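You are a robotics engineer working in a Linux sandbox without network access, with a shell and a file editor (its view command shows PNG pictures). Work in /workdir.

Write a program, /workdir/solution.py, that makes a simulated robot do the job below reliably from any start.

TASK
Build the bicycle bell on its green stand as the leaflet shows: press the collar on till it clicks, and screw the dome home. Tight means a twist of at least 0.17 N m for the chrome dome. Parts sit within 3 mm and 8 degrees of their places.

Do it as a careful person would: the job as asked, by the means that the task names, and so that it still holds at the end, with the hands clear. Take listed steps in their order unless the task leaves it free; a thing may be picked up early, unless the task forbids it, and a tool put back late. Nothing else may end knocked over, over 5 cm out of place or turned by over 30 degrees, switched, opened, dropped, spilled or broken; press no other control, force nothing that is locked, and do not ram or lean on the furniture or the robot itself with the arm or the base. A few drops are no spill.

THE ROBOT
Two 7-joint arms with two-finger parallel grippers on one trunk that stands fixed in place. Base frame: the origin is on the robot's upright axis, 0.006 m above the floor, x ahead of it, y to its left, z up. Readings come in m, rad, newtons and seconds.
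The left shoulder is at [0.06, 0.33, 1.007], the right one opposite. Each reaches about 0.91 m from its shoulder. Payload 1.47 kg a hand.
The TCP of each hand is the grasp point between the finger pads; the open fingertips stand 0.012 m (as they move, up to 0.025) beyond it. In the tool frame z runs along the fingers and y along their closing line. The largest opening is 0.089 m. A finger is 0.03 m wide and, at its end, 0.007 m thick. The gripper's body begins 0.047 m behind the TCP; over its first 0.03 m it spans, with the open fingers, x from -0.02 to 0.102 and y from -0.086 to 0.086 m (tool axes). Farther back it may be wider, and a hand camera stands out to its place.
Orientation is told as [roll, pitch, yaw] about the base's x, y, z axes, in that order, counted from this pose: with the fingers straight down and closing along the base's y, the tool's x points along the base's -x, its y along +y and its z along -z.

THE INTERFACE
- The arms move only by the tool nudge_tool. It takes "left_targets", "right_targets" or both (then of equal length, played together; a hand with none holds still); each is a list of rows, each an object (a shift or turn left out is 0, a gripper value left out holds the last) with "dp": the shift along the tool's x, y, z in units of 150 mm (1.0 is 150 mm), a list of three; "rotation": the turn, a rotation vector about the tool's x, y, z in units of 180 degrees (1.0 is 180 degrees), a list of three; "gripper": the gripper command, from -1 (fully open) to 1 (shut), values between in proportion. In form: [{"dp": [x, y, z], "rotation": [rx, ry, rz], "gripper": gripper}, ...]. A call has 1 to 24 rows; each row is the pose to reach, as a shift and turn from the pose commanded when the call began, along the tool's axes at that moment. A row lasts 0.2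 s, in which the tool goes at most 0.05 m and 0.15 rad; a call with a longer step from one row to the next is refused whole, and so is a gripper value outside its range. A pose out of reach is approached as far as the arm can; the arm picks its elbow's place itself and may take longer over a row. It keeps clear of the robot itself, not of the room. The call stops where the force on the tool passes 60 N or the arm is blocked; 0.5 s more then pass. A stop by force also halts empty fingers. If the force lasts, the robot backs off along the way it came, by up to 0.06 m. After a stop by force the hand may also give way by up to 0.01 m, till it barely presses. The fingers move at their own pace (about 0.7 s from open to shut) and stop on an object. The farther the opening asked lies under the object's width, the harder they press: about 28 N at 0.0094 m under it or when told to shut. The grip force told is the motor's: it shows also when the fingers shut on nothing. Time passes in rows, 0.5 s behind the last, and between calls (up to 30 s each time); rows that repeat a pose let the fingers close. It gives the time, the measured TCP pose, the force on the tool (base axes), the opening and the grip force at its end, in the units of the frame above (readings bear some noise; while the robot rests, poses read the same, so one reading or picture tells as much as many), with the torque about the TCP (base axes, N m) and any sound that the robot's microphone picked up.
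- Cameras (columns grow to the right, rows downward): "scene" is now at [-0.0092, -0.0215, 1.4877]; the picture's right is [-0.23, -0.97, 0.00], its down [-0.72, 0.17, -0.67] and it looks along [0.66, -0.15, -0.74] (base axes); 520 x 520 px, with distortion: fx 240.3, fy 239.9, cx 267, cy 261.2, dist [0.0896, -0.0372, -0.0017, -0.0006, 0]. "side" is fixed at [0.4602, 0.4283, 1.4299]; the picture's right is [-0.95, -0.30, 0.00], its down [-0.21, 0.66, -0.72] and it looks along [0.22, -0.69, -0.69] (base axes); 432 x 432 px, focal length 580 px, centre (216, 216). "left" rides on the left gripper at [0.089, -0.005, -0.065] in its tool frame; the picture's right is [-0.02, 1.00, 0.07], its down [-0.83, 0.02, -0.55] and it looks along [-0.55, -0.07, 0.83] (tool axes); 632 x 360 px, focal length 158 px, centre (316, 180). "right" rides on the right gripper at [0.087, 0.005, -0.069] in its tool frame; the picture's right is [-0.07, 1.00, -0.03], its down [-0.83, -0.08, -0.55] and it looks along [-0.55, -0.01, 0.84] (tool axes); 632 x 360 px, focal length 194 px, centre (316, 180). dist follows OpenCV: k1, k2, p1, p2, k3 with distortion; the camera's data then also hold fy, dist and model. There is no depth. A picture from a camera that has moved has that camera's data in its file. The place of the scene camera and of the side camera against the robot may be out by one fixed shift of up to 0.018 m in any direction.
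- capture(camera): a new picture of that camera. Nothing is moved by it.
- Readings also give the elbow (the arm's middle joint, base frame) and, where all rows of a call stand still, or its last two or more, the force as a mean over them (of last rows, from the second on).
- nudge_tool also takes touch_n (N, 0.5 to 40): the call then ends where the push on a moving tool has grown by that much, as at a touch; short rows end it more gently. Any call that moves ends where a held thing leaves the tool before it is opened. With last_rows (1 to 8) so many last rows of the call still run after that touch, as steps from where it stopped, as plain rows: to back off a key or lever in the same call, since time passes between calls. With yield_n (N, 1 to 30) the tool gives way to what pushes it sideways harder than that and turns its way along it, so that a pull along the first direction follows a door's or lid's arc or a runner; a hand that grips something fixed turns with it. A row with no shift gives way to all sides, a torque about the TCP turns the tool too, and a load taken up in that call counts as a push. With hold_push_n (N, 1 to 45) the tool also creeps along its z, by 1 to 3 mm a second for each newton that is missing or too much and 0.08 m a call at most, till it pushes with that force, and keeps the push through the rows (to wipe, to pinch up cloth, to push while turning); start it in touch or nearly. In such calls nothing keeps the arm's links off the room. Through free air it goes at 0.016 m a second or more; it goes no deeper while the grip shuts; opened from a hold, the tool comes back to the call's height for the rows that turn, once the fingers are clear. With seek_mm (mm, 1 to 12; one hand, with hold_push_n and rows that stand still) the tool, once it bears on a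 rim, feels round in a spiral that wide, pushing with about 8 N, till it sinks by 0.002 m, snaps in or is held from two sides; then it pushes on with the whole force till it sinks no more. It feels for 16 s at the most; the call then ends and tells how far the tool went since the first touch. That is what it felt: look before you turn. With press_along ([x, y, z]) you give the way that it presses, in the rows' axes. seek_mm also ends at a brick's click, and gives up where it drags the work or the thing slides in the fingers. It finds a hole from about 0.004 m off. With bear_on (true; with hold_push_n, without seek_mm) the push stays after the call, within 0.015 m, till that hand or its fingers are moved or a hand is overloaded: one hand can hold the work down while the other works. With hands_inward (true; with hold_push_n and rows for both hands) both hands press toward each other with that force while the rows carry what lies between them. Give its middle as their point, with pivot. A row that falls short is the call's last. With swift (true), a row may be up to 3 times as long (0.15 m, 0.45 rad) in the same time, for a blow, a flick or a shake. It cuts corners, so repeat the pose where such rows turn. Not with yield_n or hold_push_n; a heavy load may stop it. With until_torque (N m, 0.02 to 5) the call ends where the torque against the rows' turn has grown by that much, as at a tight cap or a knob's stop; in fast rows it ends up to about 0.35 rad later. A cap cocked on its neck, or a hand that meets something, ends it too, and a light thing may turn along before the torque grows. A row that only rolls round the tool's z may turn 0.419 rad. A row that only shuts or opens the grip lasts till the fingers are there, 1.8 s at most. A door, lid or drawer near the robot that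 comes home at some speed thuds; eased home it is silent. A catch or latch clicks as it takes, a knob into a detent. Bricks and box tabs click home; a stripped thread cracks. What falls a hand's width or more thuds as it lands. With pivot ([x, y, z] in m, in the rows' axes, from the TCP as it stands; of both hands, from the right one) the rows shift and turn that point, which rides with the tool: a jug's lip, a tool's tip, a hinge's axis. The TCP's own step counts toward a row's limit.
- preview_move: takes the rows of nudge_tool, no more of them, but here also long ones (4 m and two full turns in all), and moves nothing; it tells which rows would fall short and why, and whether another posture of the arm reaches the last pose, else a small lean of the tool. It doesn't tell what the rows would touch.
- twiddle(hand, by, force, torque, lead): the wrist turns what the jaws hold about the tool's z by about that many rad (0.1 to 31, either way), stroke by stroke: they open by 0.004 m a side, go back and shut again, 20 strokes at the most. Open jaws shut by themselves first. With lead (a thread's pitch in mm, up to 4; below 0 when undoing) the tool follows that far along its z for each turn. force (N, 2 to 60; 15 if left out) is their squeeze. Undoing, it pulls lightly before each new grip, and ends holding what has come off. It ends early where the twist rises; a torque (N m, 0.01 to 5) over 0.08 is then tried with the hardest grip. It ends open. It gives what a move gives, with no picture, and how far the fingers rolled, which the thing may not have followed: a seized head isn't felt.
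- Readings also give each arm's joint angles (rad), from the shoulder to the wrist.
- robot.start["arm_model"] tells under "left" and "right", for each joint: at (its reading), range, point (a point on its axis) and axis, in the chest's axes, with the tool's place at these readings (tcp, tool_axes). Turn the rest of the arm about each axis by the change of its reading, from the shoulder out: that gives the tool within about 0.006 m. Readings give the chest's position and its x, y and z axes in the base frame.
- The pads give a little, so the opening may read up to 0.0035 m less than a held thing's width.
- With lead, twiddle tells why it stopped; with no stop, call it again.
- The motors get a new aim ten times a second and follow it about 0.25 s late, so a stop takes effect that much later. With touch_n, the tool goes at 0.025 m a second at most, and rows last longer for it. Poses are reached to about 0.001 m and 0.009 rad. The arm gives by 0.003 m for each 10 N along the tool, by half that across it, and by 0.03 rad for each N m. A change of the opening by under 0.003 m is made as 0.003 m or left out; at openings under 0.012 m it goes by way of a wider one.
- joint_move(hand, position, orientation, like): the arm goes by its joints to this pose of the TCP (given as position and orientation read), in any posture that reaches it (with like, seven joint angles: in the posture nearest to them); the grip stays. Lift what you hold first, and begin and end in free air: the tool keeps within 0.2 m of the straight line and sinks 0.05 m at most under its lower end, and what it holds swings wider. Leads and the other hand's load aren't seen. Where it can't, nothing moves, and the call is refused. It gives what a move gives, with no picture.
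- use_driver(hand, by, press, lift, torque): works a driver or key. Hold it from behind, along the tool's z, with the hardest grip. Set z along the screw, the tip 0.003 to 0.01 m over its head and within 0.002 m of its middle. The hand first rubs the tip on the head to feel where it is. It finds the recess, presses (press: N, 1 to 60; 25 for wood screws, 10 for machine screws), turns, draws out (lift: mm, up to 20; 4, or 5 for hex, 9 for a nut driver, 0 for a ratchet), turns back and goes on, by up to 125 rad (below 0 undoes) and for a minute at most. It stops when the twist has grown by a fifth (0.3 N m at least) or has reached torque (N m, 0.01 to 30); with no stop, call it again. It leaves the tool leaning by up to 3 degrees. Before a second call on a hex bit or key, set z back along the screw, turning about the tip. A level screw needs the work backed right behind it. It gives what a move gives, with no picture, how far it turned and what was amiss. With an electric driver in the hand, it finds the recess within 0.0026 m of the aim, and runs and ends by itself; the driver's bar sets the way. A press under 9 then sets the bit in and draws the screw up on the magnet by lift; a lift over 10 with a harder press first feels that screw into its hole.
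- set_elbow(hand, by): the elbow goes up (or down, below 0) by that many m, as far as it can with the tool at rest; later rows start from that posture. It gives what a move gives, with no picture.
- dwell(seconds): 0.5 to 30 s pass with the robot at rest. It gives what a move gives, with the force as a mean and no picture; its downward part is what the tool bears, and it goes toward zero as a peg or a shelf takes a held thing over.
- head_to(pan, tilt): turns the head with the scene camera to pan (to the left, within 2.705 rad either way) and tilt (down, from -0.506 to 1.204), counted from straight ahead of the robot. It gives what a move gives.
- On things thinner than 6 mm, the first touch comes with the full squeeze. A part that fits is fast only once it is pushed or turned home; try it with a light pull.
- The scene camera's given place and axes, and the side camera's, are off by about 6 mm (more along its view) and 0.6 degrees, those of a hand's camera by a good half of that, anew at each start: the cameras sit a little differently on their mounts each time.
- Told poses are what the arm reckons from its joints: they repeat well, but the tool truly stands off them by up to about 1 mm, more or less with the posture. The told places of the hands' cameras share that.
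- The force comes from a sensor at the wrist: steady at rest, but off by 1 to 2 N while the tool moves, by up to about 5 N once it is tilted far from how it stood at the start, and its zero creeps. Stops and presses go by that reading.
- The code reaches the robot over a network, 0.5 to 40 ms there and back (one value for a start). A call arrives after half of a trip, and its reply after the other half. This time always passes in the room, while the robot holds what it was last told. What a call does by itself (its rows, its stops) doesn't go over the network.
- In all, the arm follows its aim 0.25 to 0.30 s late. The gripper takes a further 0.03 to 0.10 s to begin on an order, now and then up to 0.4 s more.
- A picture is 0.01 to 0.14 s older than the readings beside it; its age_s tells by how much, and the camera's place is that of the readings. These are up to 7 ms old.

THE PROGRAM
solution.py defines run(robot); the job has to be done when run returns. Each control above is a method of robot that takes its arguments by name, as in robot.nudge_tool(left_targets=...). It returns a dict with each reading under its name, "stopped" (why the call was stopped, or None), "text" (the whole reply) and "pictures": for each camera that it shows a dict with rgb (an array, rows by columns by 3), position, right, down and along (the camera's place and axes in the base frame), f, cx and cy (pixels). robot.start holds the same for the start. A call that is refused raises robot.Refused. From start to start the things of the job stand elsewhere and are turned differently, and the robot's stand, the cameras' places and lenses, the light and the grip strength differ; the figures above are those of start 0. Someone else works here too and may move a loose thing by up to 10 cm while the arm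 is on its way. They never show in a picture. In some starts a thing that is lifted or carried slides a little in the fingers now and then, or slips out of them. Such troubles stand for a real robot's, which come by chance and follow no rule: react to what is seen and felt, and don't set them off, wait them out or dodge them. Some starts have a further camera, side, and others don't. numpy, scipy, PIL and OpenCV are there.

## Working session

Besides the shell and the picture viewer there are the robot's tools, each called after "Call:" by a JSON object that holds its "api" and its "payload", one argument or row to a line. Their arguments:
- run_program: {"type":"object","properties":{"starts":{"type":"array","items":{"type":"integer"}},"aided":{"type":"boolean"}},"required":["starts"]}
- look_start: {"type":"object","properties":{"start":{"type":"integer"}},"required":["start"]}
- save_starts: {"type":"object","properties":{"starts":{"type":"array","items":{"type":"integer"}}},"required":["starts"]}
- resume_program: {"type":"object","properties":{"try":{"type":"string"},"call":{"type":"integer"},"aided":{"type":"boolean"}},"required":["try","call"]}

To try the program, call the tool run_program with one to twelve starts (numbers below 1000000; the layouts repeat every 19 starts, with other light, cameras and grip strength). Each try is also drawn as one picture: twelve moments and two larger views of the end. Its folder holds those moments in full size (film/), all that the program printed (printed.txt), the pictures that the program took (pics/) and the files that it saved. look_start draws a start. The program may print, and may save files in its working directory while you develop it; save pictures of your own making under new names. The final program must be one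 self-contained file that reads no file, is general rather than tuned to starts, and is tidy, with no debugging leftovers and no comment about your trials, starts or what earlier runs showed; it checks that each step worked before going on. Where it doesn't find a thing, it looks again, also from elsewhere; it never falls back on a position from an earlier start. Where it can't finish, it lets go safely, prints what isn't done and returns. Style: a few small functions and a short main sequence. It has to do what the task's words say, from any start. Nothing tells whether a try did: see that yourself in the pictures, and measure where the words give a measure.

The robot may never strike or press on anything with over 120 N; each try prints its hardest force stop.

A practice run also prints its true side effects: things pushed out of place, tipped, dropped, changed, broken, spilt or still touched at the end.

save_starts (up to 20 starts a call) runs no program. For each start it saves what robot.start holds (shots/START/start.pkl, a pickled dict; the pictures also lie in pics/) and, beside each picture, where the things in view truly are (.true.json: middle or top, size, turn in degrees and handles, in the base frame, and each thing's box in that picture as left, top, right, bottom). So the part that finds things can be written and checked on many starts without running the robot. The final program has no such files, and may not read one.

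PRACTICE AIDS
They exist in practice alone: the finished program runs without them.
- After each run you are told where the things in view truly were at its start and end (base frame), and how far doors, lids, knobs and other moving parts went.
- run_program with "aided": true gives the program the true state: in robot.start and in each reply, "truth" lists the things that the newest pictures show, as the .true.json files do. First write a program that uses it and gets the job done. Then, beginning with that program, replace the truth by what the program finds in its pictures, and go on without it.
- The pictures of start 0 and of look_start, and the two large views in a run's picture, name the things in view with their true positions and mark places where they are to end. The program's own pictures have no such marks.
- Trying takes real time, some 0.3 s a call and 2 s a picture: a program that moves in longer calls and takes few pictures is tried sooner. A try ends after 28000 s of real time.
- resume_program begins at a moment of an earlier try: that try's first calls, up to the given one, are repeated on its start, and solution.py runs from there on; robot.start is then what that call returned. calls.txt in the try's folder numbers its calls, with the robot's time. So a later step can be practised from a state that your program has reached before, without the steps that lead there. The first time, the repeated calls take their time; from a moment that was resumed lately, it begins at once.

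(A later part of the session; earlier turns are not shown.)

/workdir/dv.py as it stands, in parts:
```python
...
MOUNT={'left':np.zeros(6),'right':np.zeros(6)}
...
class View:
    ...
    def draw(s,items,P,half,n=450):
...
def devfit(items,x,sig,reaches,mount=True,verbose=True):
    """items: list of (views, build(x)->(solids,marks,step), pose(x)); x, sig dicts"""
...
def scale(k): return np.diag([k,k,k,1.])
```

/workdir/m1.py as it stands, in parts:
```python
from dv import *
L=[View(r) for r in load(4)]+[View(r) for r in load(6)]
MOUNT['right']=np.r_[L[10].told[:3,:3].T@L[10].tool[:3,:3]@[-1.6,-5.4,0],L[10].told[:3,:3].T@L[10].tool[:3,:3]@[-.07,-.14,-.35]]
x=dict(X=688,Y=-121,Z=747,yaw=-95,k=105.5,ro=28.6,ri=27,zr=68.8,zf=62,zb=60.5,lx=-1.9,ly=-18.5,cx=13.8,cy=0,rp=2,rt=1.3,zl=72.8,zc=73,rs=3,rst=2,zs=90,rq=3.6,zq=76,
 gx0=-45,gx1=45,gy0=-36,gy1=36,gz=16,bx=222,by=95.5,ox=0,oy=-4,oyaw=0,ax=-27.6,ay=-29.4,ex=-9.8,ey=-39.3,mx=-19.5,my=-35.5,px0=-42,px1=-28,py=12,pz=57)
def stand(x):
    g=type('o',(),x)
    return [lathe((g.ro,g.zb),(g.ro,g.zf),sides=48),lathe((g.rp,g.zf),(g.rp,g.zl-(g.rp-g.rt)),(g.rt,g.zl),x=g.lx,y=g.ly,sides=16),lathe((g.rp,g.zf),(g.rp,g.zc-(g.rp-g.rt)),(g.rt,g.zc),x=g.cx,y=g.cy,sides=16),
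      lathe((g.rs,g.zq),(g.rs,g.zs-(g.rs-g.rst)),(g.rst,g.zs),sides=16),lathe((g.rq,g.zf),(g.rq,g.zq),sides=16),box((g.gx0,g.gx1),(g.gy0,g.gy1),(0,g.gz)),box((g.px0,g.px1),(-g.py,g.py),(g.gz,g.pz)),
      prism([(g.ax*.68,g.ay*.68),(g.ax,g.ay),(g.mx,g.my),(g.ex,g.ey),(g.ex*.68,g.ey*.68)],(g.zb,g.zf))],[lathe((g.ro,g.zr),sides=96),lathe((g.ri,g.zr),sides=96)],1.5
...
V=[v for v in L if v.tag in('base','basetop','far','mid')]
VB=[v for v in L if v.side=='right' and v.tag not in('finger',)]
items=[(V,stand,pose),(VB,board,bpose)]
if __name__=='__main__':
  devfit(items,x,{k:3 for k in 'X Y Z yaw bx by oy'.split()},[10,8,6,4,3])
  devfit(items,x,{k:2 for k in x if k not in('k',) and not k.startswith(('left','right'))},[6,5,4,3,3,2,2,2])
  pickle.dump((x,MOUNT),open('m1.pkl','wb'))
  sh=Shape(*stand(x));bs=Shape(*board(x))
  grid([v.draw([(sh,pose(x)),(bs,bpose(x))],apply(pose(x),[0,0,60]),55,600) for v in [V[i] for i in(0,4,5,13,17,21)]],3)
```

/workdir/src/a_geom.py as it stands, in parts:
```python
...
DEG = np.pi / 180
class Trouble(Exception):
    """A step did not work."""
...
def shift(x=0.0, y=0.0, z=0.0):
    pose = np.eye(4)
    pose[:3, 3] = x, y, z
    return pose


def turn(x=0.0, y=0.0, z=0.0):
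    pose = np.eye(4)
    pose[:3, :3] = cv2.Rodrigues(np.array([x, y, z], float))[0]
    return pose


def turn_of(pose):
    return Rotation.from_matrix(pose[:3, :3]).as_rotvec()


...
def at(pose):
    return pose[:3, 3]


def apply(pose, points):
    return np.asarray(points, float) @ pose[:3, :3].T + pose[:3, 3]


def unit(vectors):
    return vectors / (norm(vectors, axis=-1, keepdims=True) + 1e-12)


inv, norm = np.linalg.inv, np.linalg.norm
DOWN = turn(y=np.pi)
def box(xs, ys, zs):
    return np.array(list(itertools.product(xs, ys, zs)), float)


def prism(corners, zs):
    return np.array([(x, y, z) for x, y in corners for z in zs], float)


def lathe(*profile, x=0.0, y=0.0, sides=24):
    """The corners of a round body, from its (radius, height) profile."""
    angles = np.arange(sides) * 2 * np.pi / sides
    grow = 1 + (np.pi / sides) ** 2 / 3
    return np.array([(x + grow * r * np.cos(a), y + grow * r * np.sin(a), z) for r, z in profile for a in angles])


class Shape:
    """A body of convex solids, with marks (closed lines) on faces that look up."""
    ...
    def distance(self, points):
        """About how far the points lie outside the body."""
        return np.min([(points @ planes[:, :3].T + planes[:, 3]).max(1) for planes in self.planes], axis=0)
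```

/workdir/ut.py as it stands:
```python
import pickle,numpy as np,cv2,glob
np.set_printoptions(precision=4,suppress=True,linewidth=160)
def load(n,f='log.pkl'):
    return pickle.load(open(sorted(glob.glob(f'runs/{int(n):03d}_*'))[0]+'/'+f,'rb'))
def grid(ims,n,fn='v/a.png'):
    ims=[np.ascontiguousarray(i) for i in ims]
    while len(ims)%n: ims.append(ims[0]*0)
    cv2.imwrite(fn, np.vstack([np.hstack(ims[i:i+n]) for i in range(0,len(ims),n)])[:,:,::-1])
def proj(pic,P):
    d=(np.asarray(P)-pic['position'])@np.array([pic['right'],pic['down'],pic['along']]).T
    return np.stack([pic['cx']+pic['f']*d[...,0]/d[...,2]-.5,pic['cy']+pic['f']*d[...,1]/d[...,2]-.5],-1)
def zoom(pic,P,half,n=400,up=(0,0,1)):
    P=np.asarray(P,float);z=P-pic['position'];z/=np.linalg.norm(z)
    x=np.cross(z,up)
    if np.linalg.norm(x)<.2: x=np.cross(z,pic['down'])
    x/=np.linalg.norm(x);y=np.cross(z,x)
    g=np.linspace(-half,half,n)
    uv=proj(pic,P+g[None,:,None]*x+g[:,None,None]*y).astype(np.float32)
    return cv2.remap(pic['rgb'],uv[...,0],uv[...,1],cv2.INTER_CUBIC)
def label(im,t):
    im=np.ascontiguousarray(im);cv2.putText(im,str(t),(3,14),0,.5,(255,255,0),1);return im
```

View /workdir/v/a.png

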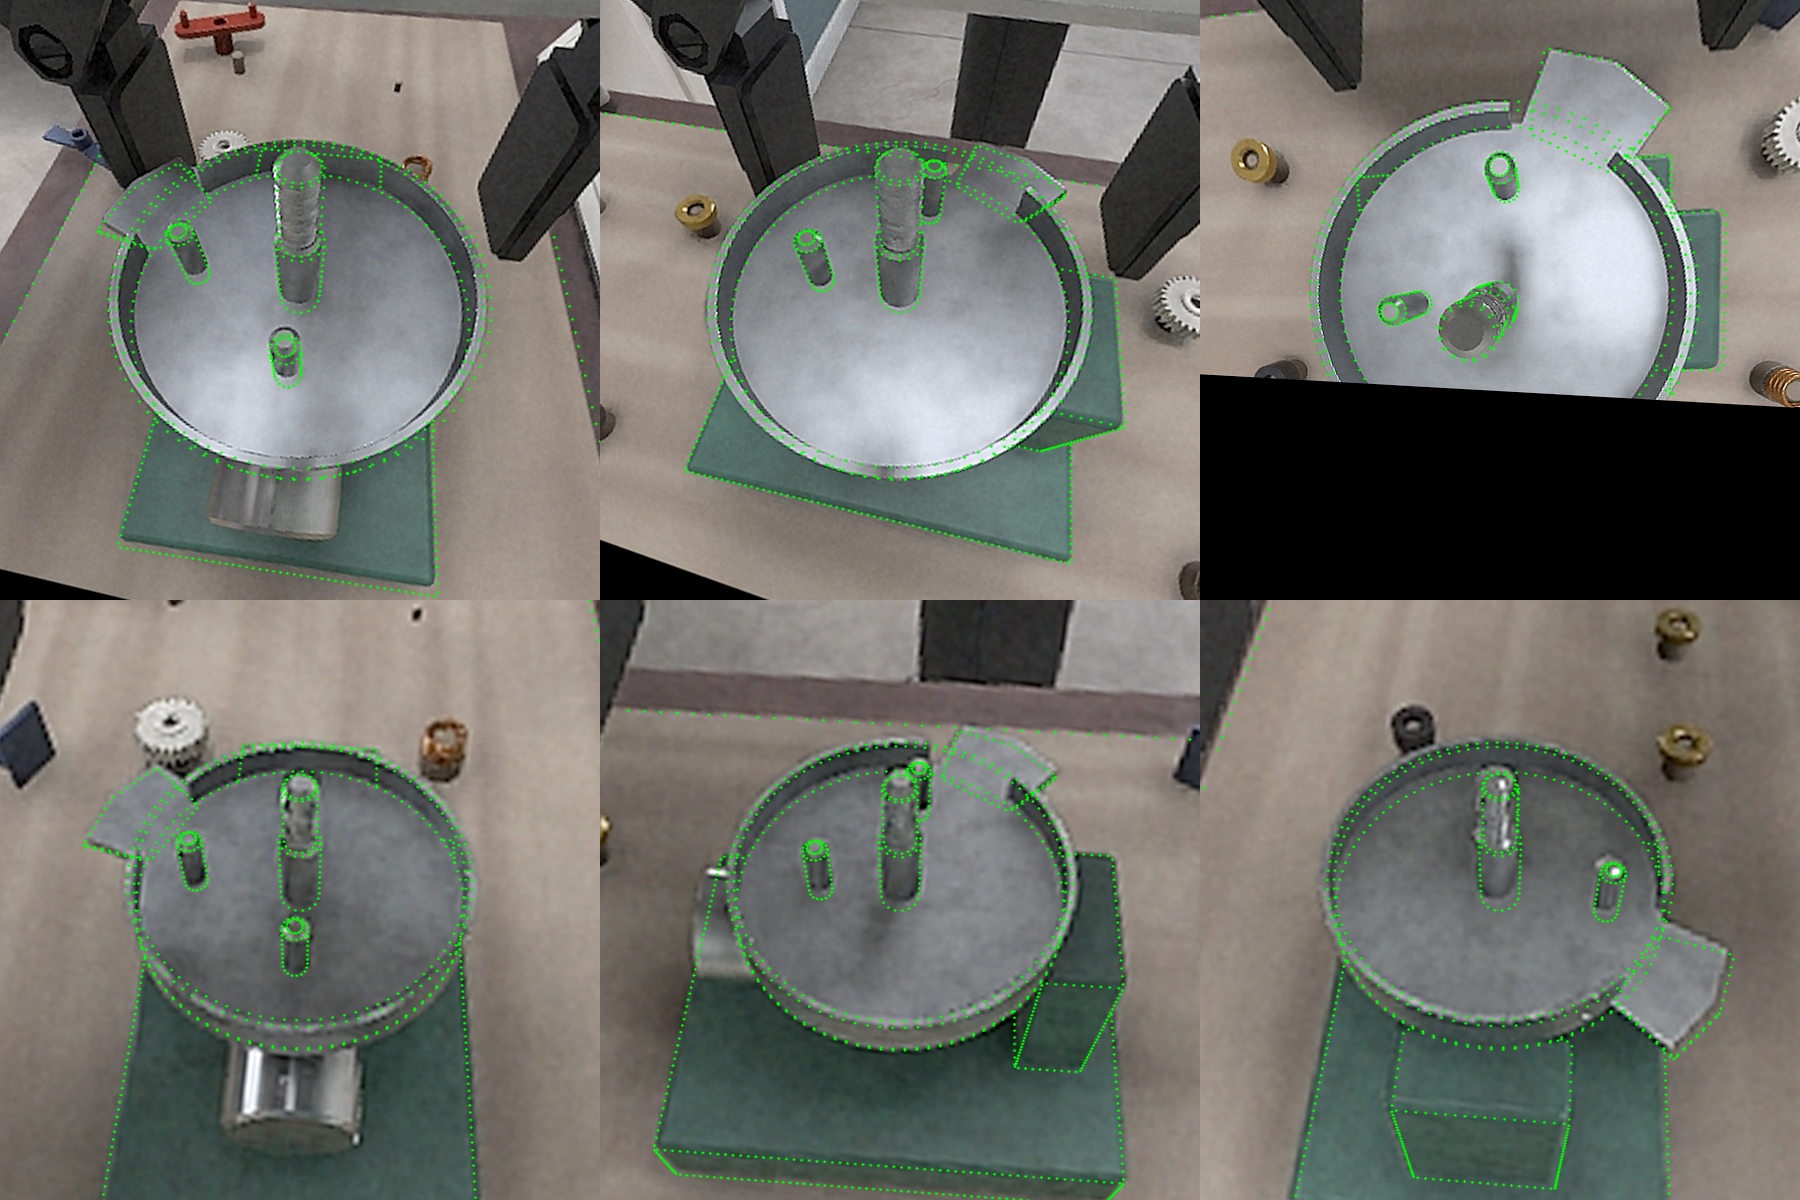

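```bash
cd /workdir; cat > src/d_hand.py <<'E'


# ---------------------------------------------------------------- the hands

class Hand:
    def __init__(self, robot, side):
        self.robot, self.side = robot, side
        start = robot.start
        self.shoulder = 1000 * (np.array(start["chest position"]) + start["arm_model"][side]["point"][0])
        inward = -np.sign(self.shoulder[1])
        self.home = shift(*self.shoulder + (480, 0, 55)) @ turn(z=inward * np.pi / 2) @ DOWN
        self.read(start)
        self.told_mount = inv(self.pose) @ camera_pose(start["pictures"][side])
        self.mount_error = np.zeros(6)
        self.load = None

    @property
    def mount(self):
        return self.told_mount @ nudge(self.mount_error)

    def read(self, reply):
        self.reply = reply
        self.pose = shift(*1000 * np.array(reply[self.side + "_position"]))
        self.pose[:3, :3] = Rotation.from_euler("xyz", reply[self.side + "_orientation"]).as_matrix() @ DOWN[:3, :3]
        self.opening = 1000 * reply[self.side + "_opening"]
        self.force = np.array(reply[self.side + "_force"])
        self.torque = np.array(reply[self.side + "_torque"])
        return reply

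    def unfold(self):
        """Goes home by the joints, into the posture with the elbow up."""
        angles = Rotation.from_matrix((self.home @ DOWN)[:3, :3]).as_euler("xyz")
        self.read(self.robot.joint_move(hand=self.side, position=list(at(self.home) / 1000),
                                        orientation=list(angles), like=ELBOW_UP))

    def wrist(self, pose):
        """How far the wrist is from the shoulder at this pose, and how far the hand is rolled."""
        flange = apply(pose, (0, 0, -247)) - self.shoulder
        outward = unit(flange - (flange @ pose[:3, 2]) * pose[:3, 2])
        return norm(flange - 76 * outward), np.arctan2(-outward @ pose[:3, 1], outward @ pose[:3, 0])

    def reaches(self, pose, spare=0.0):
        stretch, roll = self.wrist(pose)
        return 330 < stretch < FULL_STRETCH - spare and abs(roll) < 2.7

    def line(self, start, end, step=30.0):
        """Poses along the straight way, rolling the way round that the wrist allows."""
        change = inv(start) @ end
        roll = np.arctan2(change[1, 0] - change[0, 1], change[0, 0] + change[1, 1])
        roll += 2 * np.pi * round((self.wrist(end)[1] - self.wrist(start)[1] - roll) / (2 * np.pi))
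        swing = turn_of(change @ turn(z=-roll))
        count = int(max(norm(at(change)) / step, (norm(swing) + abs(roll)) / 0.135)) + 1
        return [start @ shift(*at(change) * s) @ turn(*swing * s) @ turn(z=roll * s)
                for s in np.arange(1, count + 1) / count]

    def play(self, poses, opening=None, **options):
        """Runs through the poses; tells whether it did so without a stop."""
        origin = self.pose
        for first in range(0, len(poses), 24):
            batch = poses[first:first + 24]
            rows = [{"dp": list(at(step) / 150), "rotation": list(turn_of(step) / np.pi)}
                    for step in inv(origin) @ batch]
            if opening is not None:
                rows = [{**row, "gripper": float(np.clip(1 - opening / 44.5, -1, 1))} for row in rows]
            if self.read(self.robot.nudge_tool(**{self.side + "_targets": rows}, **options))["stopped"]:
                return False
            origin = batch[-1]
            if norm(at(self.pose) - at(origin)) > 15:
                return False
        return True

    def glide(self, *stations, step=30.0):
        """Goes through free air by way of these poses, and comes to rest."""
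        poses = [pose for start, end in zip((self.pose, *stations), stations) for pose in self.line(start, end, step)]
        if not self.play(poses + [poses[-1]] * 3):
            raise Trouble(f"the {self.side} hand did not get through ({self.reply['stopped'] or 'out of reach'})")

    def trim(self, pose):
        """Takes out what is left between the hand and this pose."""
        for _ in range(4):
            rest = inv(self.pose) @ pose
            if norm(at(rest)) < 0.17 and norm(turn_of(rest)) < 0.004:
                break
            self.glide(pose, step=10)

    def set_jaws(self, opening):
        self.play([self.pose] * 3, opening)

    def rest(self):
        self.read(self.robot.dwell(seconds=0.5))

    def look(self):
        return View(self.robot.capture(camera=self.side)["pictures"][self.side], self)
E
cat > x2.py <<'E'
import pickle
np.set_printoptions(precision=2,suppress=True,linewidth=160)
FULL_STRETCH=646
ELBOW_UP=[0,0,0,1.77,0,1.37,1.57]
LOG=[]
def nudge(v): return shift(*v[:3])@turn(*(np.array(v[3:6])*DEG))
def camera_pose(p):
    T=shift(*np.array(p['position'])*1000);T[:3,:3]=np.array([p['right'],p['down'],p['along']]).T;return T
def snap(h,tag):
    r=h.robot.capture(camera=h.side)
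    LOG.append(dict(tag=tag,side=h.side,p=at(h.pose)/1000,R=h.pose[:3,:3],w=h.opening/1000,pic=r['pictures'][h.side],truth=r.get('truth')))
def main(robot):
    T={t['name']:t for t in robot.start['truth']}
    l,a=Hand(robot,'left'),Hand(robot,'right');l.unfold();a.unfold()
    b=T['bell base'];c=np.array(b['centre'])*1000;c[2]=b['foot_top_z'][0]*1000
    def shot(h,P,yaw,tilt,el,d,tag):
        R=turn(z=yaw*DEG)@turn(y=tilt*DEG)@DOWN
        eye=P+apply(turn(z=yaw*DEG),[-d*np.cos(el*DEG),0,d*np.sin(el*DEG)])
        G=shift(*eye-apply(R,at(h.mount)))@R
        if not h.reaches(G) or not h.reaches(shift(z=c[2]+150-G[2,3])@G): print('skip',tag,yaw,h.wrist(G));return
        h.glide(shift(z=max(0,c[2]+150-h.pose[2,3]))@h.pose,shift(z=max(0,c[2]+150-G[2,3]))@G,G)
        p=h.pose;h.rest()
        print(tag,at(p)-at(G),at(h.pose)-at(G),turn_of(inv(G)@h.pose)/DEG,np.array(h.wrist(G)),h.reply[h.side+'_joint angles'],h.force)
        snap(h,tag)
    P=c+[0,0,70]
    for yaw in (60,110,160,210,260,310):
        shot(a,P,yaw,0,60,200,'far');shot(a,P,yaw,0,80,85,'basetop');shot(a,P,yaw,-15,35,85,'base')
    for n in ('collar','striker ring','chrome dome','thumb lever','cog','lever spring','spinner'):
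        P=np.array(T[n]['centre'])*1000
        for yaw in {'collar':(210,290),'striker ring':(220,290),'chrome dome':(100,200,290),'thumb lever':(70,110,160,240),'cog':(90,170),'lever spring':(140,170),'spinner':(100,170,250)}[n]:
            if n=='spinner' and yaw==100: a.glide(shift(z=100)@a.pose,a.home);a=l
            if n=='lever spring': shot(a,P,yaw,15,80,130,n);continue
            shot(a,P,yaw,0,75,100 if 'dome' in n else 90,n);shot(a,P,yaw,-30,33,85 if 'dome' in n else 60,n)
    a.glide(shift(z=100)@a.pose,a.home)
    P=c+[0,0,70]
    for yaw in (80,120,160,200,240):
        shot(a,P,yaw,25,85,200,'far');shot(a,P,yaw,20,90,100,'basetop');shot(a,P,yaw,10,60,100,'base')
def run(robot):
    try: main(robot)
    finally: pickle.dump(LOG,open('log.pkl','wb'))
E
cat src/a_geom.py src/d_hand.py x2.py > solution.py
```

```text
(no output)
```

Call:
{"api": "run_program", "payload": {
  "starts": [0],
  "aided": true
}}

```text
start 0: the program crashed; ended at 96 s after 61 calls; force stops 1, the hardest at 87 N; side effects: none; picture: runs/007_start0/film.png
truly, at the start (base frame, m): thumb lever middle [0.591, -0.018, 0.758], turned 111.0 degrees; lever spring middle [0.734, -0.034, 0.758], turned -95.0 degrees; cog middle [0.654, -0.027, 0.758], turned 144.0 degrees; spinner middle [0.64, 0.067, 0.758], turned -164.0 degrees; striker ring middle [0.632, -0.208, 0.758], turned -77.0 degrees; striker ring middle [0.627, -0.261, 0.758], turned 83.0 degrees; collar middle [0.712, -0.215, 0.757], turned -95.0 degrees; chrome dome middle [0.56, -0.324, 0.755], turned -153.0 degrees; black lock nut middle [0.641, 0.195, 0.754], turned -95.0 degrees; bell base middle [0.687, -0.121, 0.795], turned -95.0 degrees; lock washer middle [0.637, 0.25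, 0.755], turned -95.0 degrees; bicycle bell board middle [0.683, -0.121, 0.747], turned -95.0 degrees
truly, at the end (base frame, m): thumb lever middle [0.591, -0.018, 0.758], turned 111.0 degrees; lever spring middle [0.734, -0.034, 0.758], turned -95.0 degrees; cog middle [0.654, -0.027, 0.758], turned 144.0 degrees; spinner middle [0.64, 0.067, 0.758], turned -164.0 degrees; striker ring middle [0.632, -0.208, 0.758], turned -77.0 degrees; striker ring middle [0.627, -0.261, 0.758], turned 83.0 degrees; collar middle [0.712, -0.215, 0.757], turned -95.0 degrees; chrome dome middle [0.56, -0.324, 0.755], turned -153.0 degrees; bell base middle [0.687, -0.121, 0.795], turned -95.0 degrees; bicycle bell board middle [0.683, -0.121, 0.747], turned -95.0 degrees; leaflet middle [0.898, -0.141, 0.872], turned -95.0 degrees; hub sprocket middle [0.688, 0.354, 0.755], turned -95.0 degrees; snap ring middle [0.697, 0.264, 0.755], turned -95.0 degrees; hub cone middle [0.7, 0.19, 0.756], turned -95.0 degrees; axle stand middle [0.765, 0.458, 0.807], turned -95.0 degrees; ball ring middle [0.786, 0.356, 0.752], turned -95.0 degrees
2  -0.2 ] [0.227, 0.965, 0.215, 0.988, -0.22, 1.463, -0.099] [0.  0.4 0.2]
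far [-0.15  0.31 -0.12] [-0.25  0.31 -0.32] [ 0.06 -0.   -0.02] [608.12  -1.05] [0.087, 0.78, 0.438, 1.105, -0.312, 1.319, -0.906] [0.  0.2 0.2]
basetop [0.05 0.05 0.28] [0.05 0.05 0.38] [ 0.06 -0.   -0.02] [553.28  -1.17] [-0.087, 0.705, 0.412, 1.492, -0.311, 1.011, -0.993] [0.1 0.1 0.1]
base [-0.2  -0.35 -0.77] [-0.2  -0.25 -0.57] [-0.19  0.16 -0.07] [599.76  -1.06] [0.168, 0.883, 0.312, 1.178, -0.482, 1.286, -0.831] [-0.2  0.1  0.1]
far [0.74 0.48 0.08] [0.64 0.48 0.08] [0.11 0.   0.19] [597.35  -1.93] [-0.007, 0.757, 0.562, 1.183, -0.389, 1.306, -1.737] [-0.3  0.1  0. ]
basetop [ 0.44 -0.23 -0.52] [ 0.44 -0.13 -0.52] [0.11 0.   0.02] [614.14  -2.05] [-0.065, 0.991, 0.538, 1.035, -0.473, 1.229, -1.847] [-0.1  0.   0.2]
base [-0.34  0.23  0.23] [-0.34  0.23  0.43] [ 0.   -0.01  0.02] [570.97  -1.91] [0.042, 0.82, 0.436, 1.363, -0.672, 1.018, -1.567] [0.  0.1 0. ]
collar [-0.16 -0.2  -0.15] [-0.16 -0.2  -0.25] [ 0.23  0.11 -0.4 ] [524.6   -0.38] [-0.07, 0.691, 0.257, 1.66, -0.216, 0.819, -0.251] [-0.1  0.2  0.1]
skip collar 210 (np.float64(654.088066863466), np.float64(-0.35107660719538386))
collar [-0.31 -0.51  0.25] [-0.21 -0.51  0.45] [0.11 0.   0.42] [594.99  -1.84] [-0.185, 0.969, 0.421, 1.211, -0.401, 1.044, -1.639] [0.  0.1 0. ]
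Traceback (most recent call last):
  File "solution.py", line 257, in run
    try: main(robot)
         ~~~~^^^^^^^
  File "solution.py", line 251, in main
    shot(a,P,yaw,0,75,100 if 'dome' in n else 90,n);shot(a,P,yaw,-30,33,85 if 'dome' in n else 60,n)
                                                    ~~~~^^^^^^^^^^^^^^^^^^^^^^^^^^^^^^^^^^^^^^^^^^^^
  File "solution.py", line 239, in shot
    h.glide(shift(z=max(0,c[2]+150-h.pose[2,3]))@h.pose,shift(z=max(0,c[2]+150-G[2,3]))@G,G)
    ~~~~~~~^^^^^^^^^^^^^^^^^^^^^^^^^^^^^^^^^^^^^^^^^^^^^^^^^^^^^^^^^^^^^^^^^^^^^^^^^^^^^^^^^
  File "solution.py", line 201, in glide
    raise Trouble(f"the {self.side} hand did not get through ({self.reply['stopped'] or 'out of reach'})")
<run_path>.Trouble: the right hand did not get through (stopped in row 15 (right hand): the force on the tool passed its limit at 87 N (the readings are from after the stop); the commanded pose is now the measured one)
```

```bash
cd /workdir; python3 - <<'E'
s=open('x2.py').read()
s=s.replace("def main(robot):",'''def fingertip(w): return np.sqrt(55**2-(w/2-9)**2)-30
def handshape(w,cam):
    z=fingertip(w);S=[]
    for s in(-1,1):
        S+=[box((-16,16),(s*w/2,s*(w/2+7)),(z-42,z)),box((-10,10),(s*w/2,s*(w/2+13)),(z-42,z-8)),
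          np.vstack([box((-16,16),(s*(w/2+2),s*(w/2+22)),(z-42,)),box((-16,16),(s*10,s*(w/2+42)),(z-75,))])]
    S+=[np.vstack([box((-22,22),(-50,50),(-47,)),box((-40,40),(-65,65),(-110,-250))]),box((-62,-30),(-30,30),(-72,-150)),box((-20,20),(-24,24),(-35,19))+cam]
    return Shape(S,step=6)
def main(robot):''')
s=s.replace("    def shot(h",'''    K=shift(*c)@turn(z=b['yaw']*DEG)
    room=Shape([apply(K,s) for s in [box((-900,900),(-170,400),(-100,0)),box((-50,50),(-42,40),(0,75)),lathe((5,0),(5,96)),box((-900,-280),(-110,150),(0,30)),
       np.array([(x,y,z) for x in(-900,240) for y,z in((110,-13),(265,265),(330,-13))])]])
    def shot(h''')
s=s.replace("        h.glide(shift(z=max(0,c[2]+150-h","""        hs=handshape(h.opening,at(h.mount))
        if min(room.distance(apply(G,hs.points)).min(),hs.distance(apply(inv(G),room.corners)).min())<5: print('collides',tag,yaw);return
        h.glide(shift(z=max(0,c[2]+150-h""")
open('x2.py','w').write(s)
E
cat src/a_geom.py src/d_hand.py x2.py > solution.py
```

```text
(no output)
```

Call:
{"api": "run_program", "payload": {
  "starts": [0],
  "aided": true
}}

```text
start 0: the program ran to its end; ended at 236 s after 131 calls; force stops 0; side effects: none; picture: runs/008_start0/film.png
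truly, at the start (base frame, m): thumb lever middle [0.591, -0.018, 0.758], turned 111.0 degrees; lever spring middle [0.734, -0.034, 0.758], turned -95.0 degrees; cog middle [0.654, -0.027, 0.758], turned 144.0 degrees; spinner middle [0.64, 0.067, 0.758], turned -164.0 degrees; striker ring middle [0.632, -0.208, 0.758], turned -77.0 degrees; striker ring middle [0.627, -0.261, 0.758], turned 83.0 degrees; collar middle [0.712, -0.215, 0.757], turned -95.0 degrees; chrome dome middle [0.56, -0.324, 0.755], turned -153.0 degrees; black lock nut middle [0.641, 0.195, 0.754], turned -95.0 degrees; bell base middle [0.687, -0.121, 0.795], turned -95.0 degrees; lock washer middle [0.637, 0.25, 0.755], turned -95.0 degrees; bicycle bell board middle [0.683, -0.121, 0.747], turned -95.0 degrees
truly, at the end (base frame, m): thumb lever middle [0.591, -0.018, 0.758], turned 111.0 degrees; lever spring middle [0.734, -0.034, 0.758], turned -95.0 degrees; cog middle [0.654, -0.027, 0.758], turned 144.0 degrees; spinner middle [0.648, 0.074, 0.754], turned -150.0 degrees; striker ring middle [0.632, -0.208, 0.758], turned -77.0 degrees; striker ring middle [0.627, -0.261, 0.758], turned 83.0 degrees; collar middle [0.712, -0.215, 0.757], turned -95.0 degrees; chrome dome middle [0.56, -0.324, 0.755], turned -153.0 degrees; bell base middle [0.687, -0.121, 0.795], turned -95.0 degrees; bicycle bell board middle [0.683, -0.121, 0.747], turned -95.0 degrees; leaflet middle [0.898, -0.141, 0.872], turned -95.0 degrees; black lock nut middle [0.641, 0.195, 0.754], turned -95.0 degrees; hub cone middle [0.7, 0.19, 0.756], turned -95.0 degrees; driver middle [0.771, 0.193, 0.757], turned -95.0 degrees
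73   0.72] [0.143, 0.813, 0.515, 1.534, -0.464, 0.92, 0.984] [-0.1  0.1  0.1]
skip cog 170 (np.float64(652.7954217126576), np.float64(0.6586835027092571))
lever spring [ 0.63  0.87 -0.13] [ 0.63  0.87 -0.03] [-0.12  0.18  0.03] [624.9    1.25] [0.4, 1.093, 0.302, 0.909, -0.576, 1.134, 1.471] [-0.1  0.1  0.2]
collides lever spring 170
spinner [ 1.12 -0.91  0.56] [ 1.12 -0.91  0.66] [ 0.11  0.11 -0.21] [522.96   1.06] [0.222, 0.667, 0.143, 1.667, -0.12, 0.815, -0.976] [ 0.   0.  -0.3]
spinner [-0.16  0.22 -0.33] [-0.06  0.22 -0.13] [ 0.07  0.21 -0.08] [600.12   0.95] [0.478, 0.949, 0.037, 1.178, -0.436, 1.382, -0.726] [ 0.2 -0.4  0.1]
spinner [ 0.26  0.54 -0.14] [0.26 0.54 0.06] [ 0.11 -0.11  0.29] [500.19  -0.29] [0.489, 0.593, -0.03, 1.784, 0.023, 0.766, 0.265] [0.2 0.3 0. ]
skip spinner 170 (np.float64(635.1512285095249), np.float64(-0.2665158096178188))
spinner [ 0.57  0.04 -0.14] [ 0.57  0.04 -0.04] [ 0.11  0.11 -0.11] [574.16  -1.75] [0.67, 0.843, -0.206, 1.365, 0.187, 0.953, 1.648] [ 0.   0.3 -0.1]
spinner [-0.66 -0.41  0.07] [-0.66 -0.41  0.17] [-0.11 -0.02  0.01] [564.17  -1.54] [0.384, 0.845, -0.026, 1.408, 0.667, 0.991, 1.185] [0.6 1.3 0.5]
skip far 80 (np.float64(655.4743884704158), np.float64(1.2420093085376842))
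skip basetop 80 (np.float64(642.693935066871), np.float64(1.2937934717733877))
skip base 80 (np.float64(667.4130000272285), np.float64(1.1937415813900554))
far [ 0.31  0.06 -0.16] [ 0.31  0.06 -0.26] [-0.04 -0.02 -0.29] [585.47   0.5 ] [0.461, 0.726, 0.152, 1.29, 0.148, 0.749, -0.578] [0.3 1.4 0.3]
basetop [ 0.02  0.06 -0.14] [0.02 0.06 0.06] [-0.03 -0.    0.08] [569.     0.52] [0.461, 0.799, 0.134, 1.405, 0.117, 0.639, -0.592] [0.2 1.5 0.4]
collides base 120
far [0.51 0.37 0.64] [0.51 0.37 0.54] [-0.13  0.1   0.29] [581.4   -0.34] [0.803, 0.712, -0.187, 1.326, -0.026, 0.695, 0.347] [-0.1  1.5  0.6]
collides basetop 160
collides base 160
far [-0.54 -0.34 -0.16] [-0.44 -0.34 -0.16] [ 0.09 -0.08 -0.18] [645.03  -1.1 ] [0.904, 1.11, -0.401, 0.609, -0.03, 1.253, 1.115] [-0.3  0.9  0.5]
basetop [ 0.24  0.93 -0.34] [ 0.24  0.93 -0.14] [ 0.3   0.11 -0.19] [631.59  -1.15] [0.942, 1.103, -0.36, 0.86, 0.0, 1.059, 1.152] [-0.1  0.9  0.3]
skip base 200 (np.float64(666.8092351627974), np.float64(-1.046954334817478))
skip far 240 (np.float64(741.6334901630134), np.float64(-1.747729333108772))
skip basetop 240 (np.float64(731.2212409774477), np.float64(-1.813352697295382))
skip base 240 (np.float64(713.7260492638126), np.float64(-1.7408369012496194))
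```

```bash
cd /workdir; ls runs; grep -E "skip|coll" runs/*8_start0/printed.txt | cut -c1-40
```

```text
002_start0
003_start0
004_start0
006_start0
007_start0
008_start0
skip basetop 60 (np.float64(647.98348540
collides base 60
collides base 110
collides base 160
collides base 210
collides base 260
collides base 310
collar [-0.16 -0.4  -0.25] [-0.06 -0.4  
skip collar 210 (np.float64(654.08806686
collides collar 290
collides collar 290
collides thumb lever 160
collides thumb lever 240
collides cog 90
collides cog 90
skip cog 170 (np.float64(652.79542171265
collides lever spring 170
skip spinner 170 (np.float64(635.1512285
skip far 80 (np.float64(655.474388470415
skip basetop 80 (np.float64(642.69393506
skip base 80 (np.float64(667.41300002722
collides base 120
collides basetop 160
collides base 160
skip base 200 (np.float64(666.8092351627
skip far 240 (np.float64(741.63349016301
skip basetop 240 (np.float64(731.2212409
skip base 240 (np.float64(713.7260492638
```

```bash
cd /workdir; python3 - <<'E'
s=open('m1.py').read()
s=s.replace("L=[View(r) for r in load(4)]+[View(r) for r in load(6)]","L=[View(r) for r in load(7)]+[View(r) for r in load(8)[11:]]")
s=s.replace("def stand(x)","x,M=pickle.load(open('m1.pkl','rb'));MOUNT.update(M);x.update(rs=3,rst=2,zf=62.5,ox=0,hx=38,hr=11,hz=47,gz=18)\ndef stand(x)")
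s=s.replace("lathe((g.ro,g.zb),(g.ro,g.zf),sides=48)","lathe((g.ri,g.zb),(g.ri,g.zf),sides=48),lathe((g.ro,g.zb),(g.ro,g.zb+.01),sides=48),lathe((g.hr,g.px1),(g.hr,g.hx),x=g.hz)[:,::-1]")
s=s.replace("v.side=='right' and v.tag not in('finger',)","1")
s=s.replace("[10,8,6,4,3]","[12,10,10,8,8,6,4,3]").replace("open('m1.pkl','wb')","open('m1b.pkl','wb')").replace("(0,4,5,13,17,21)","(1,3,7,13,-1,-3)").replace(",55,600",",45,600")
open('m1.py','w').write(s)
E
python3 m1.py
```

```text
inl 0.50 med 0.43 X=688.47(0.00) Y=-121.58(0.00) Z=746.83(0.02) yaw=-95.26(0.00) bx=222.53(0.02) by=95.91(0.01) oy=-5.13(0.01) left0=1.50(0.02) left1=-4.65(0.02) left2=-1.32(0.03) left3=-0.16(0.01) left4=-0.23(0.01) left5=-0.31(0.01) right0=-4.83(0.01) right1=2.56(0.02) right2=3.72(0.02) right3=0.14(0.00) right4=-0.05(0.00) right5=0.16(0.00)
inl 0.48 med 0.30 X=688.40(0.00) Y=-121.59(0.00) Z=747.17(0.03) yaw=-95.32(0.01) ro=28.36(0.01) ri=27.16(0.01) zr=69.30(0.02) zf=63.26(0.02) zb=60.47(0.02) lx=-2.03(0.01) ly=-18.28(0.01) cx=13.72(0.01) cy=0.04(0.01) rp=2.03(0.01) rt=1.21(0.01) zl=73.58(0.03) zc=74.01(0.03) rs=2.58(0.01) rst=1.52(0.01) zs=90.59(0.02) rq=3.19(0.01) zq=77.41(0.03) gx0=-45.50(0.02) gx1=45.62(0.02) gy0=-35.15(0.02) gy1=35.46(0.01) gz=19.12(0.03) bx=222.65(0.02) by=95.98(0.01) ox=0.11(0.02) oy=-5.04(0.01) oyaw=0.06(0.01) ax=-27.66(0.03) ay=-28.17(0.03) ex=-9.00(0.04) ey=-38.52(0.04) mx=-19.45(0.12) my=-35.58(0.07) px0=-38.49(0.01) px1=-24.84(0.02) py=13.71(0.02) pz=56.68(0.04) hx=36.43(0.02) hr=10.54(0.02) hz=45.41(0.04) left0=1.47(0.02) left1=-4.44(0.02) left2=-1.85(0.04) left3=-0.11(0.01) left4=-0.23(0.01) left5=-0.29(0.01) right0=-4.84(0.01) right1=2.65(0.02) right2=3.27(0.03) right3=0.08(0.00) right4=-0.05(0.00) right5=0.19(0.00)
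```

View /workdir/v/a.png

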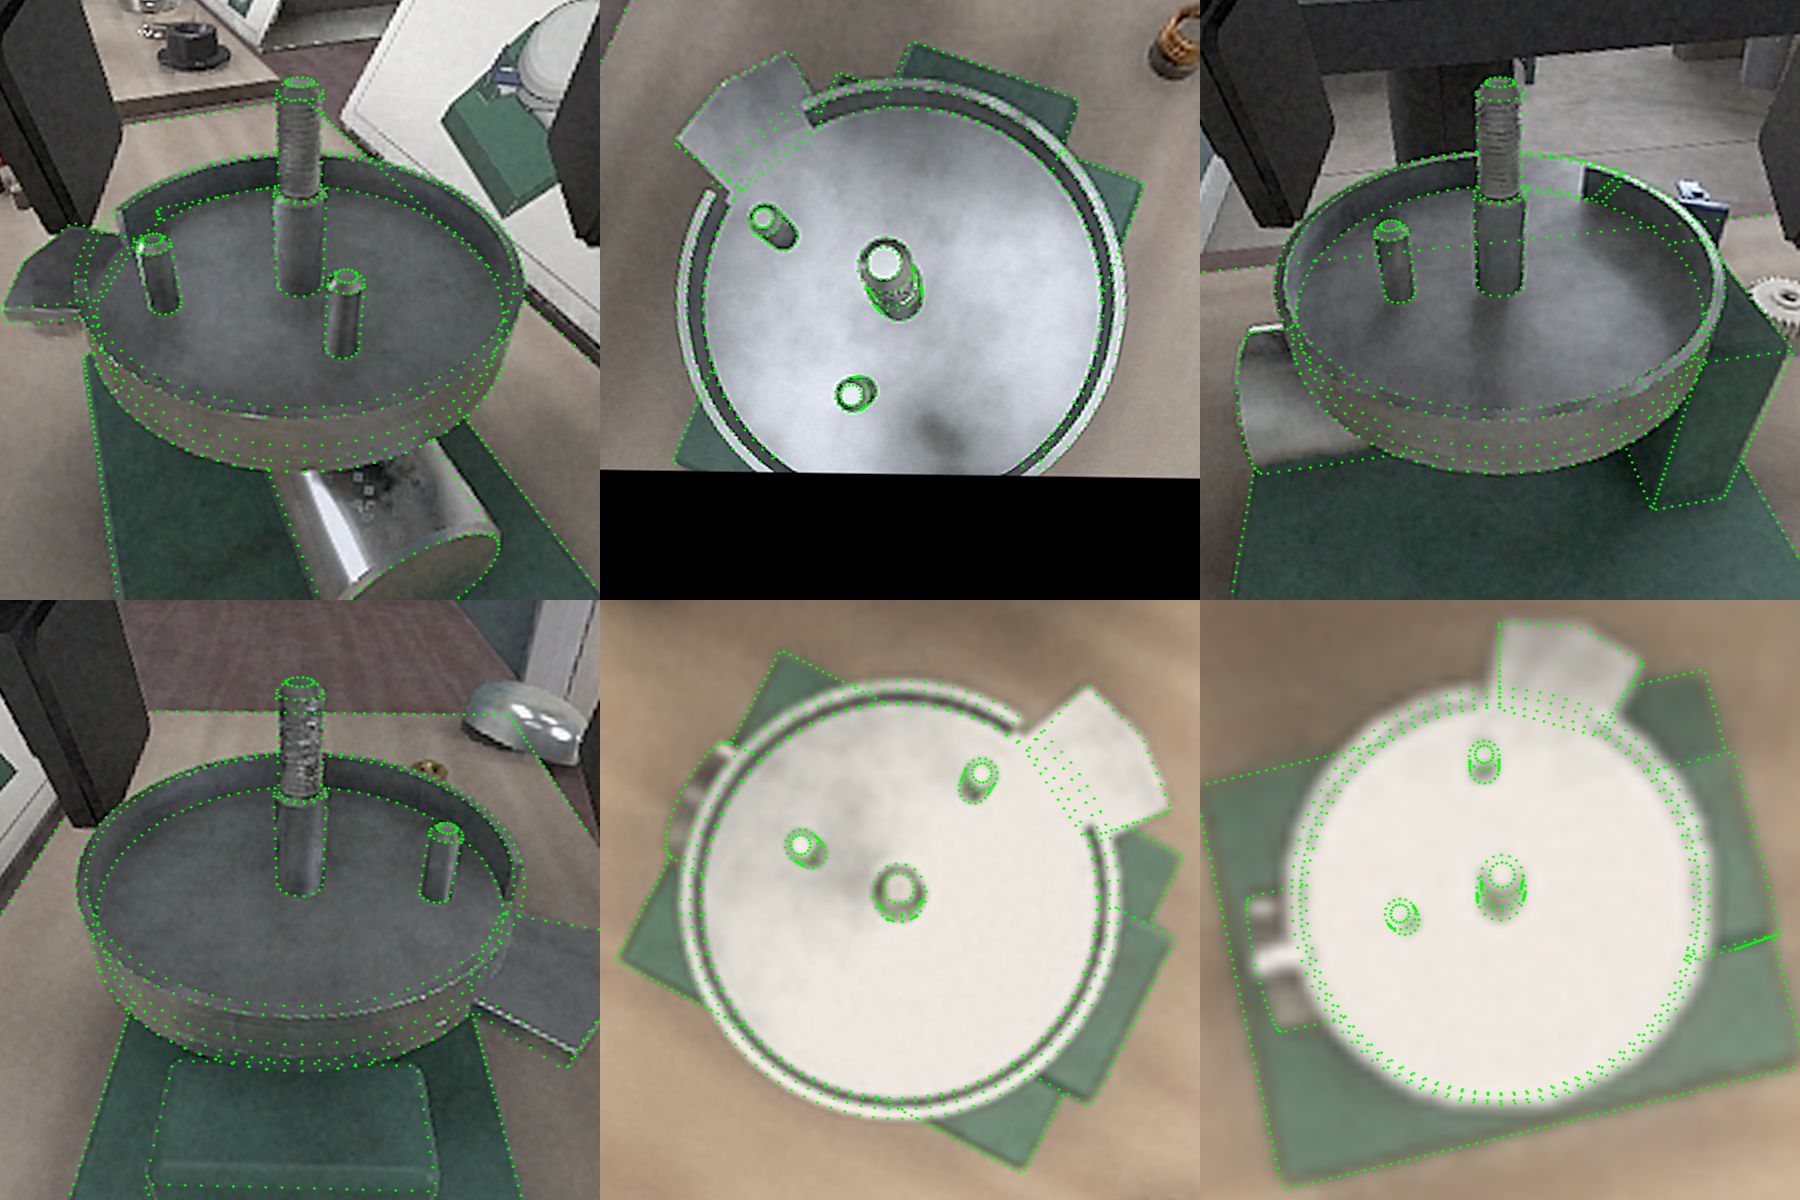

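```bash
cd /workdir; cat > m2.py <<'E'
from dv import *
xs,M=pickle.load(open('m1b.pkl','rb'));MOUNT.update(M)
L=[View(r) for r in load(8)];U=[View(r) for r in load(4)+load(6)]
def lever(x):
    g=type('o',(),x)
    return [lathe((g.rh,0),(g.rh,g.h)),box((g.p1,-g.rh),(-g.wa,g.wa),(0,g.t)),box((g.p0,g.p1),(-g.wp,g.wp),(0,g.hp)),prism([(3,-g.s0),(3,g.s0),(g.sl,g.s1),(g.sl,-g.s1)],(0,g.ts))],[lathe((g.ri,g.h))],1
def spinner(x):
    g=type('o',(),x)
    return [lathe((g.rp,0),(g.rp,g.z0)),np.vstack([lathe((g.w,g.z0),(g.w,g.z1),x=s*g.l) for s in(-1,1)])]+[lathe((g.rq,g.z1),(g.rq,g.z2-.6),(g.rq-.6,g.z2),x=s*g.px,sides=12) for s in(-1,1)],[lathe((g.ri,g.z1))],1
def rnd(x):
    g=type('o',(),x)
    return [lathe((g.r,g.z0),(g.r,g.z1))],[lathe((g.ri,g.z1+g.dz))],1
def dome(x):
    g=type('o',(),x);a=np.linspace(0,1.4,7)
    return [lathe((g.r,0),*zip(g.r*np.cos(a)**g.e,g.z0+(g.z1-g.z0)*np.sin(a)**g.e),sides=36)],[],3
J=[('thumb lever',lever,dict(X=586,Y=-16.5,yaw=160,rh=3.8,h=7.5,p0=-31.5,p1=-29,wa=4,t=2,wp=7.5,hp=21,s0=2.5,s1=4,sl=20,ts=2,ri=2.4)),
('spinner',spinner,dict(X=640,Y=67,yaw=-164,rp=5,z0=11.5,z1=14.5,w=6.1,l=16,rq=1.9,z2=21,px=17,ri=3.5)),
('cog',rnd,dict(X=654,Y=-27,r=8.5,z0=8,z1=14.5,ri=2.3,dz=.5)),
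('lever spring',rnd,dict(X=734,Y=-34,r=5.8,z0=6,z1=14,ri=4.3,dz=0)),
('collar',rnd,dict(X=712,Y=-215,r=6,z0=6,z1=13.5,ri=3,dz=0)),
('striker ring',rnd,dict(X=627,Y=-261,r=6.8,z0=8,z1=12,ri=3,dz=0)),
('chrome dome',dome,dict(X=562,Y=-322,Z=745,a=12,b=-14,r=29,z0=8,z1=22,e=1))]
ims=[]
for n,b,x in J:
    V=[v for v in L if v.tag==n]
    if n=='spinner': V=V[:1]
    W=[v for v in U if v.tag==n and n in('thumb lever','spinner','cog','collar','chrome dome')]
    if n=='cog': W=W[:3]
    free=[k for k in x];x={'Z':xs['Z'],'yaw':0,'a':0,'b':0,**x}
    pose=lambda x:shift(x['X'],x['Y'],x['Z'])@turn(x['a']*DEG,x['b']*DEG)@turn(z=x['yaw']*DEG)@scale(1.055)
    items=[(V,b,pose)];sig={}
    for i,w in enumerate(W):
        for c in 'xyz': x[f'_{i}{c}']=0;sig[f'_{i}{c}']=.25
        items.append(([w],b,lambda x,i=i:shift(*[x[f'_{i}{c}'] for c in 'xyz'])@pose(x)))
    devfit(items,x,{k:3 for k in free if k in 'X Y Z yaw a b'.split()},[10,8,6,4],False,False)
    import io,contextlib
    f=io.StringIO()
    with contextlib.redirect_stdout(f): devfit(items,x,{**{k:1 if k!='e' else .1 for k in free},**sig},[6,5,4,3,3,2,2,2],False)
    print(n,len(V),len(W),f.getvalue().split(' _')[0].strip())
    sh=Shape(*b(x));A=[(v,it[2]) for it in items for v in it[0]]
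    for v,p in [A[i] for i in {'thumb lever':(1,2,-5,-3),'spinner':(0,4,-1),'cog':(0,2),'lever spring':(0,),'collar':(2,),'striker ring':(1,),'chrome dome':(0,1,3,5)}[n]]:
        ims.append(v.draw([(sh,p(x))],apply(p(x),(sh.corners.max(0)+sh.corners.min(0))/2),np.ptp(sh.corners,axis=0).max()*.6+4,400))
grid(ims,4)
E
python3 m2.py
```

```text
thumb lever 6 10 inl 0.35 med 0.52 X=584.07(0.01) Y=-13.18(0.01) yaw=148.46(0.02) rh=3.05(0.01) h=6.76(0.02) p0=-31.93(0.02) p1=-31.42(0.02) wa=4.03(0.01) t=1.79(0.02) wp=7.58(0.01) hp=21.29(0.02) s0=2.96(0.02) s1=1.44(0.02) sl=20.24(0.05) ts=2.10(0.03) ri=3.02(0.01)
spinner 1 8 inl 0.48 med 0.32 X=639.74(0.03) Y=67.07(0.03) yaw=-163.48(0.03) rp=4.76(0.02) z0=11.66(0.05) z1=14.46(0.05) w=5.99(0.01) l=17.15(0.02) rq=1.97(0.01) z2=21.00(0.05) px=17.25(0.02) ri=3.52(0.01)
cog 1 3 inl 0.37 med 0.34 X=654.31(0.05) Y=-27.02(0.03) r=8.77(0.03) z0=9.04(0.21) z1=14.57(0.16) ri=2.19(0.02) dz=0.64(0.09)
lever spring 1 0 inl 0.69 med 0.17 X=733.96(0.09) Y=-34.37(0.06) r=5.58(0.05) z0=6.00(0.39) z1=13.97(0.39) ri=4.30(0.40) dz=0.00(0.40)
collar 1 2 inl 0.50 med 0.43 X=711.81(0.04) Y=-215.30(0.04) r=6.07(0.02) z0=5.23(0.18) z1=13.33(0.15) ri=3.20(0.02) dz=-0.02(0.06)
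striker ring 4 0 inl 0.60 med 0.22 X=627.27(0.02) Y=-260.84(0.02) r=6.50(0.01) z0=8.27(0.04) z1=12.49(0.02) ri=3.00(0.40) dz=0.00(0.40)
chrome dome 6 2 inl 0.41 med 0.32 X=563.52(0.03) Y=-323.54(0.02) Z=744.29(0.05) a=4.98(0.09) b=-17.92(0.10) r=29.50(0.02) z0=7.35(0.19) z1=22.79(0.09) e=0.89(0.01)
```

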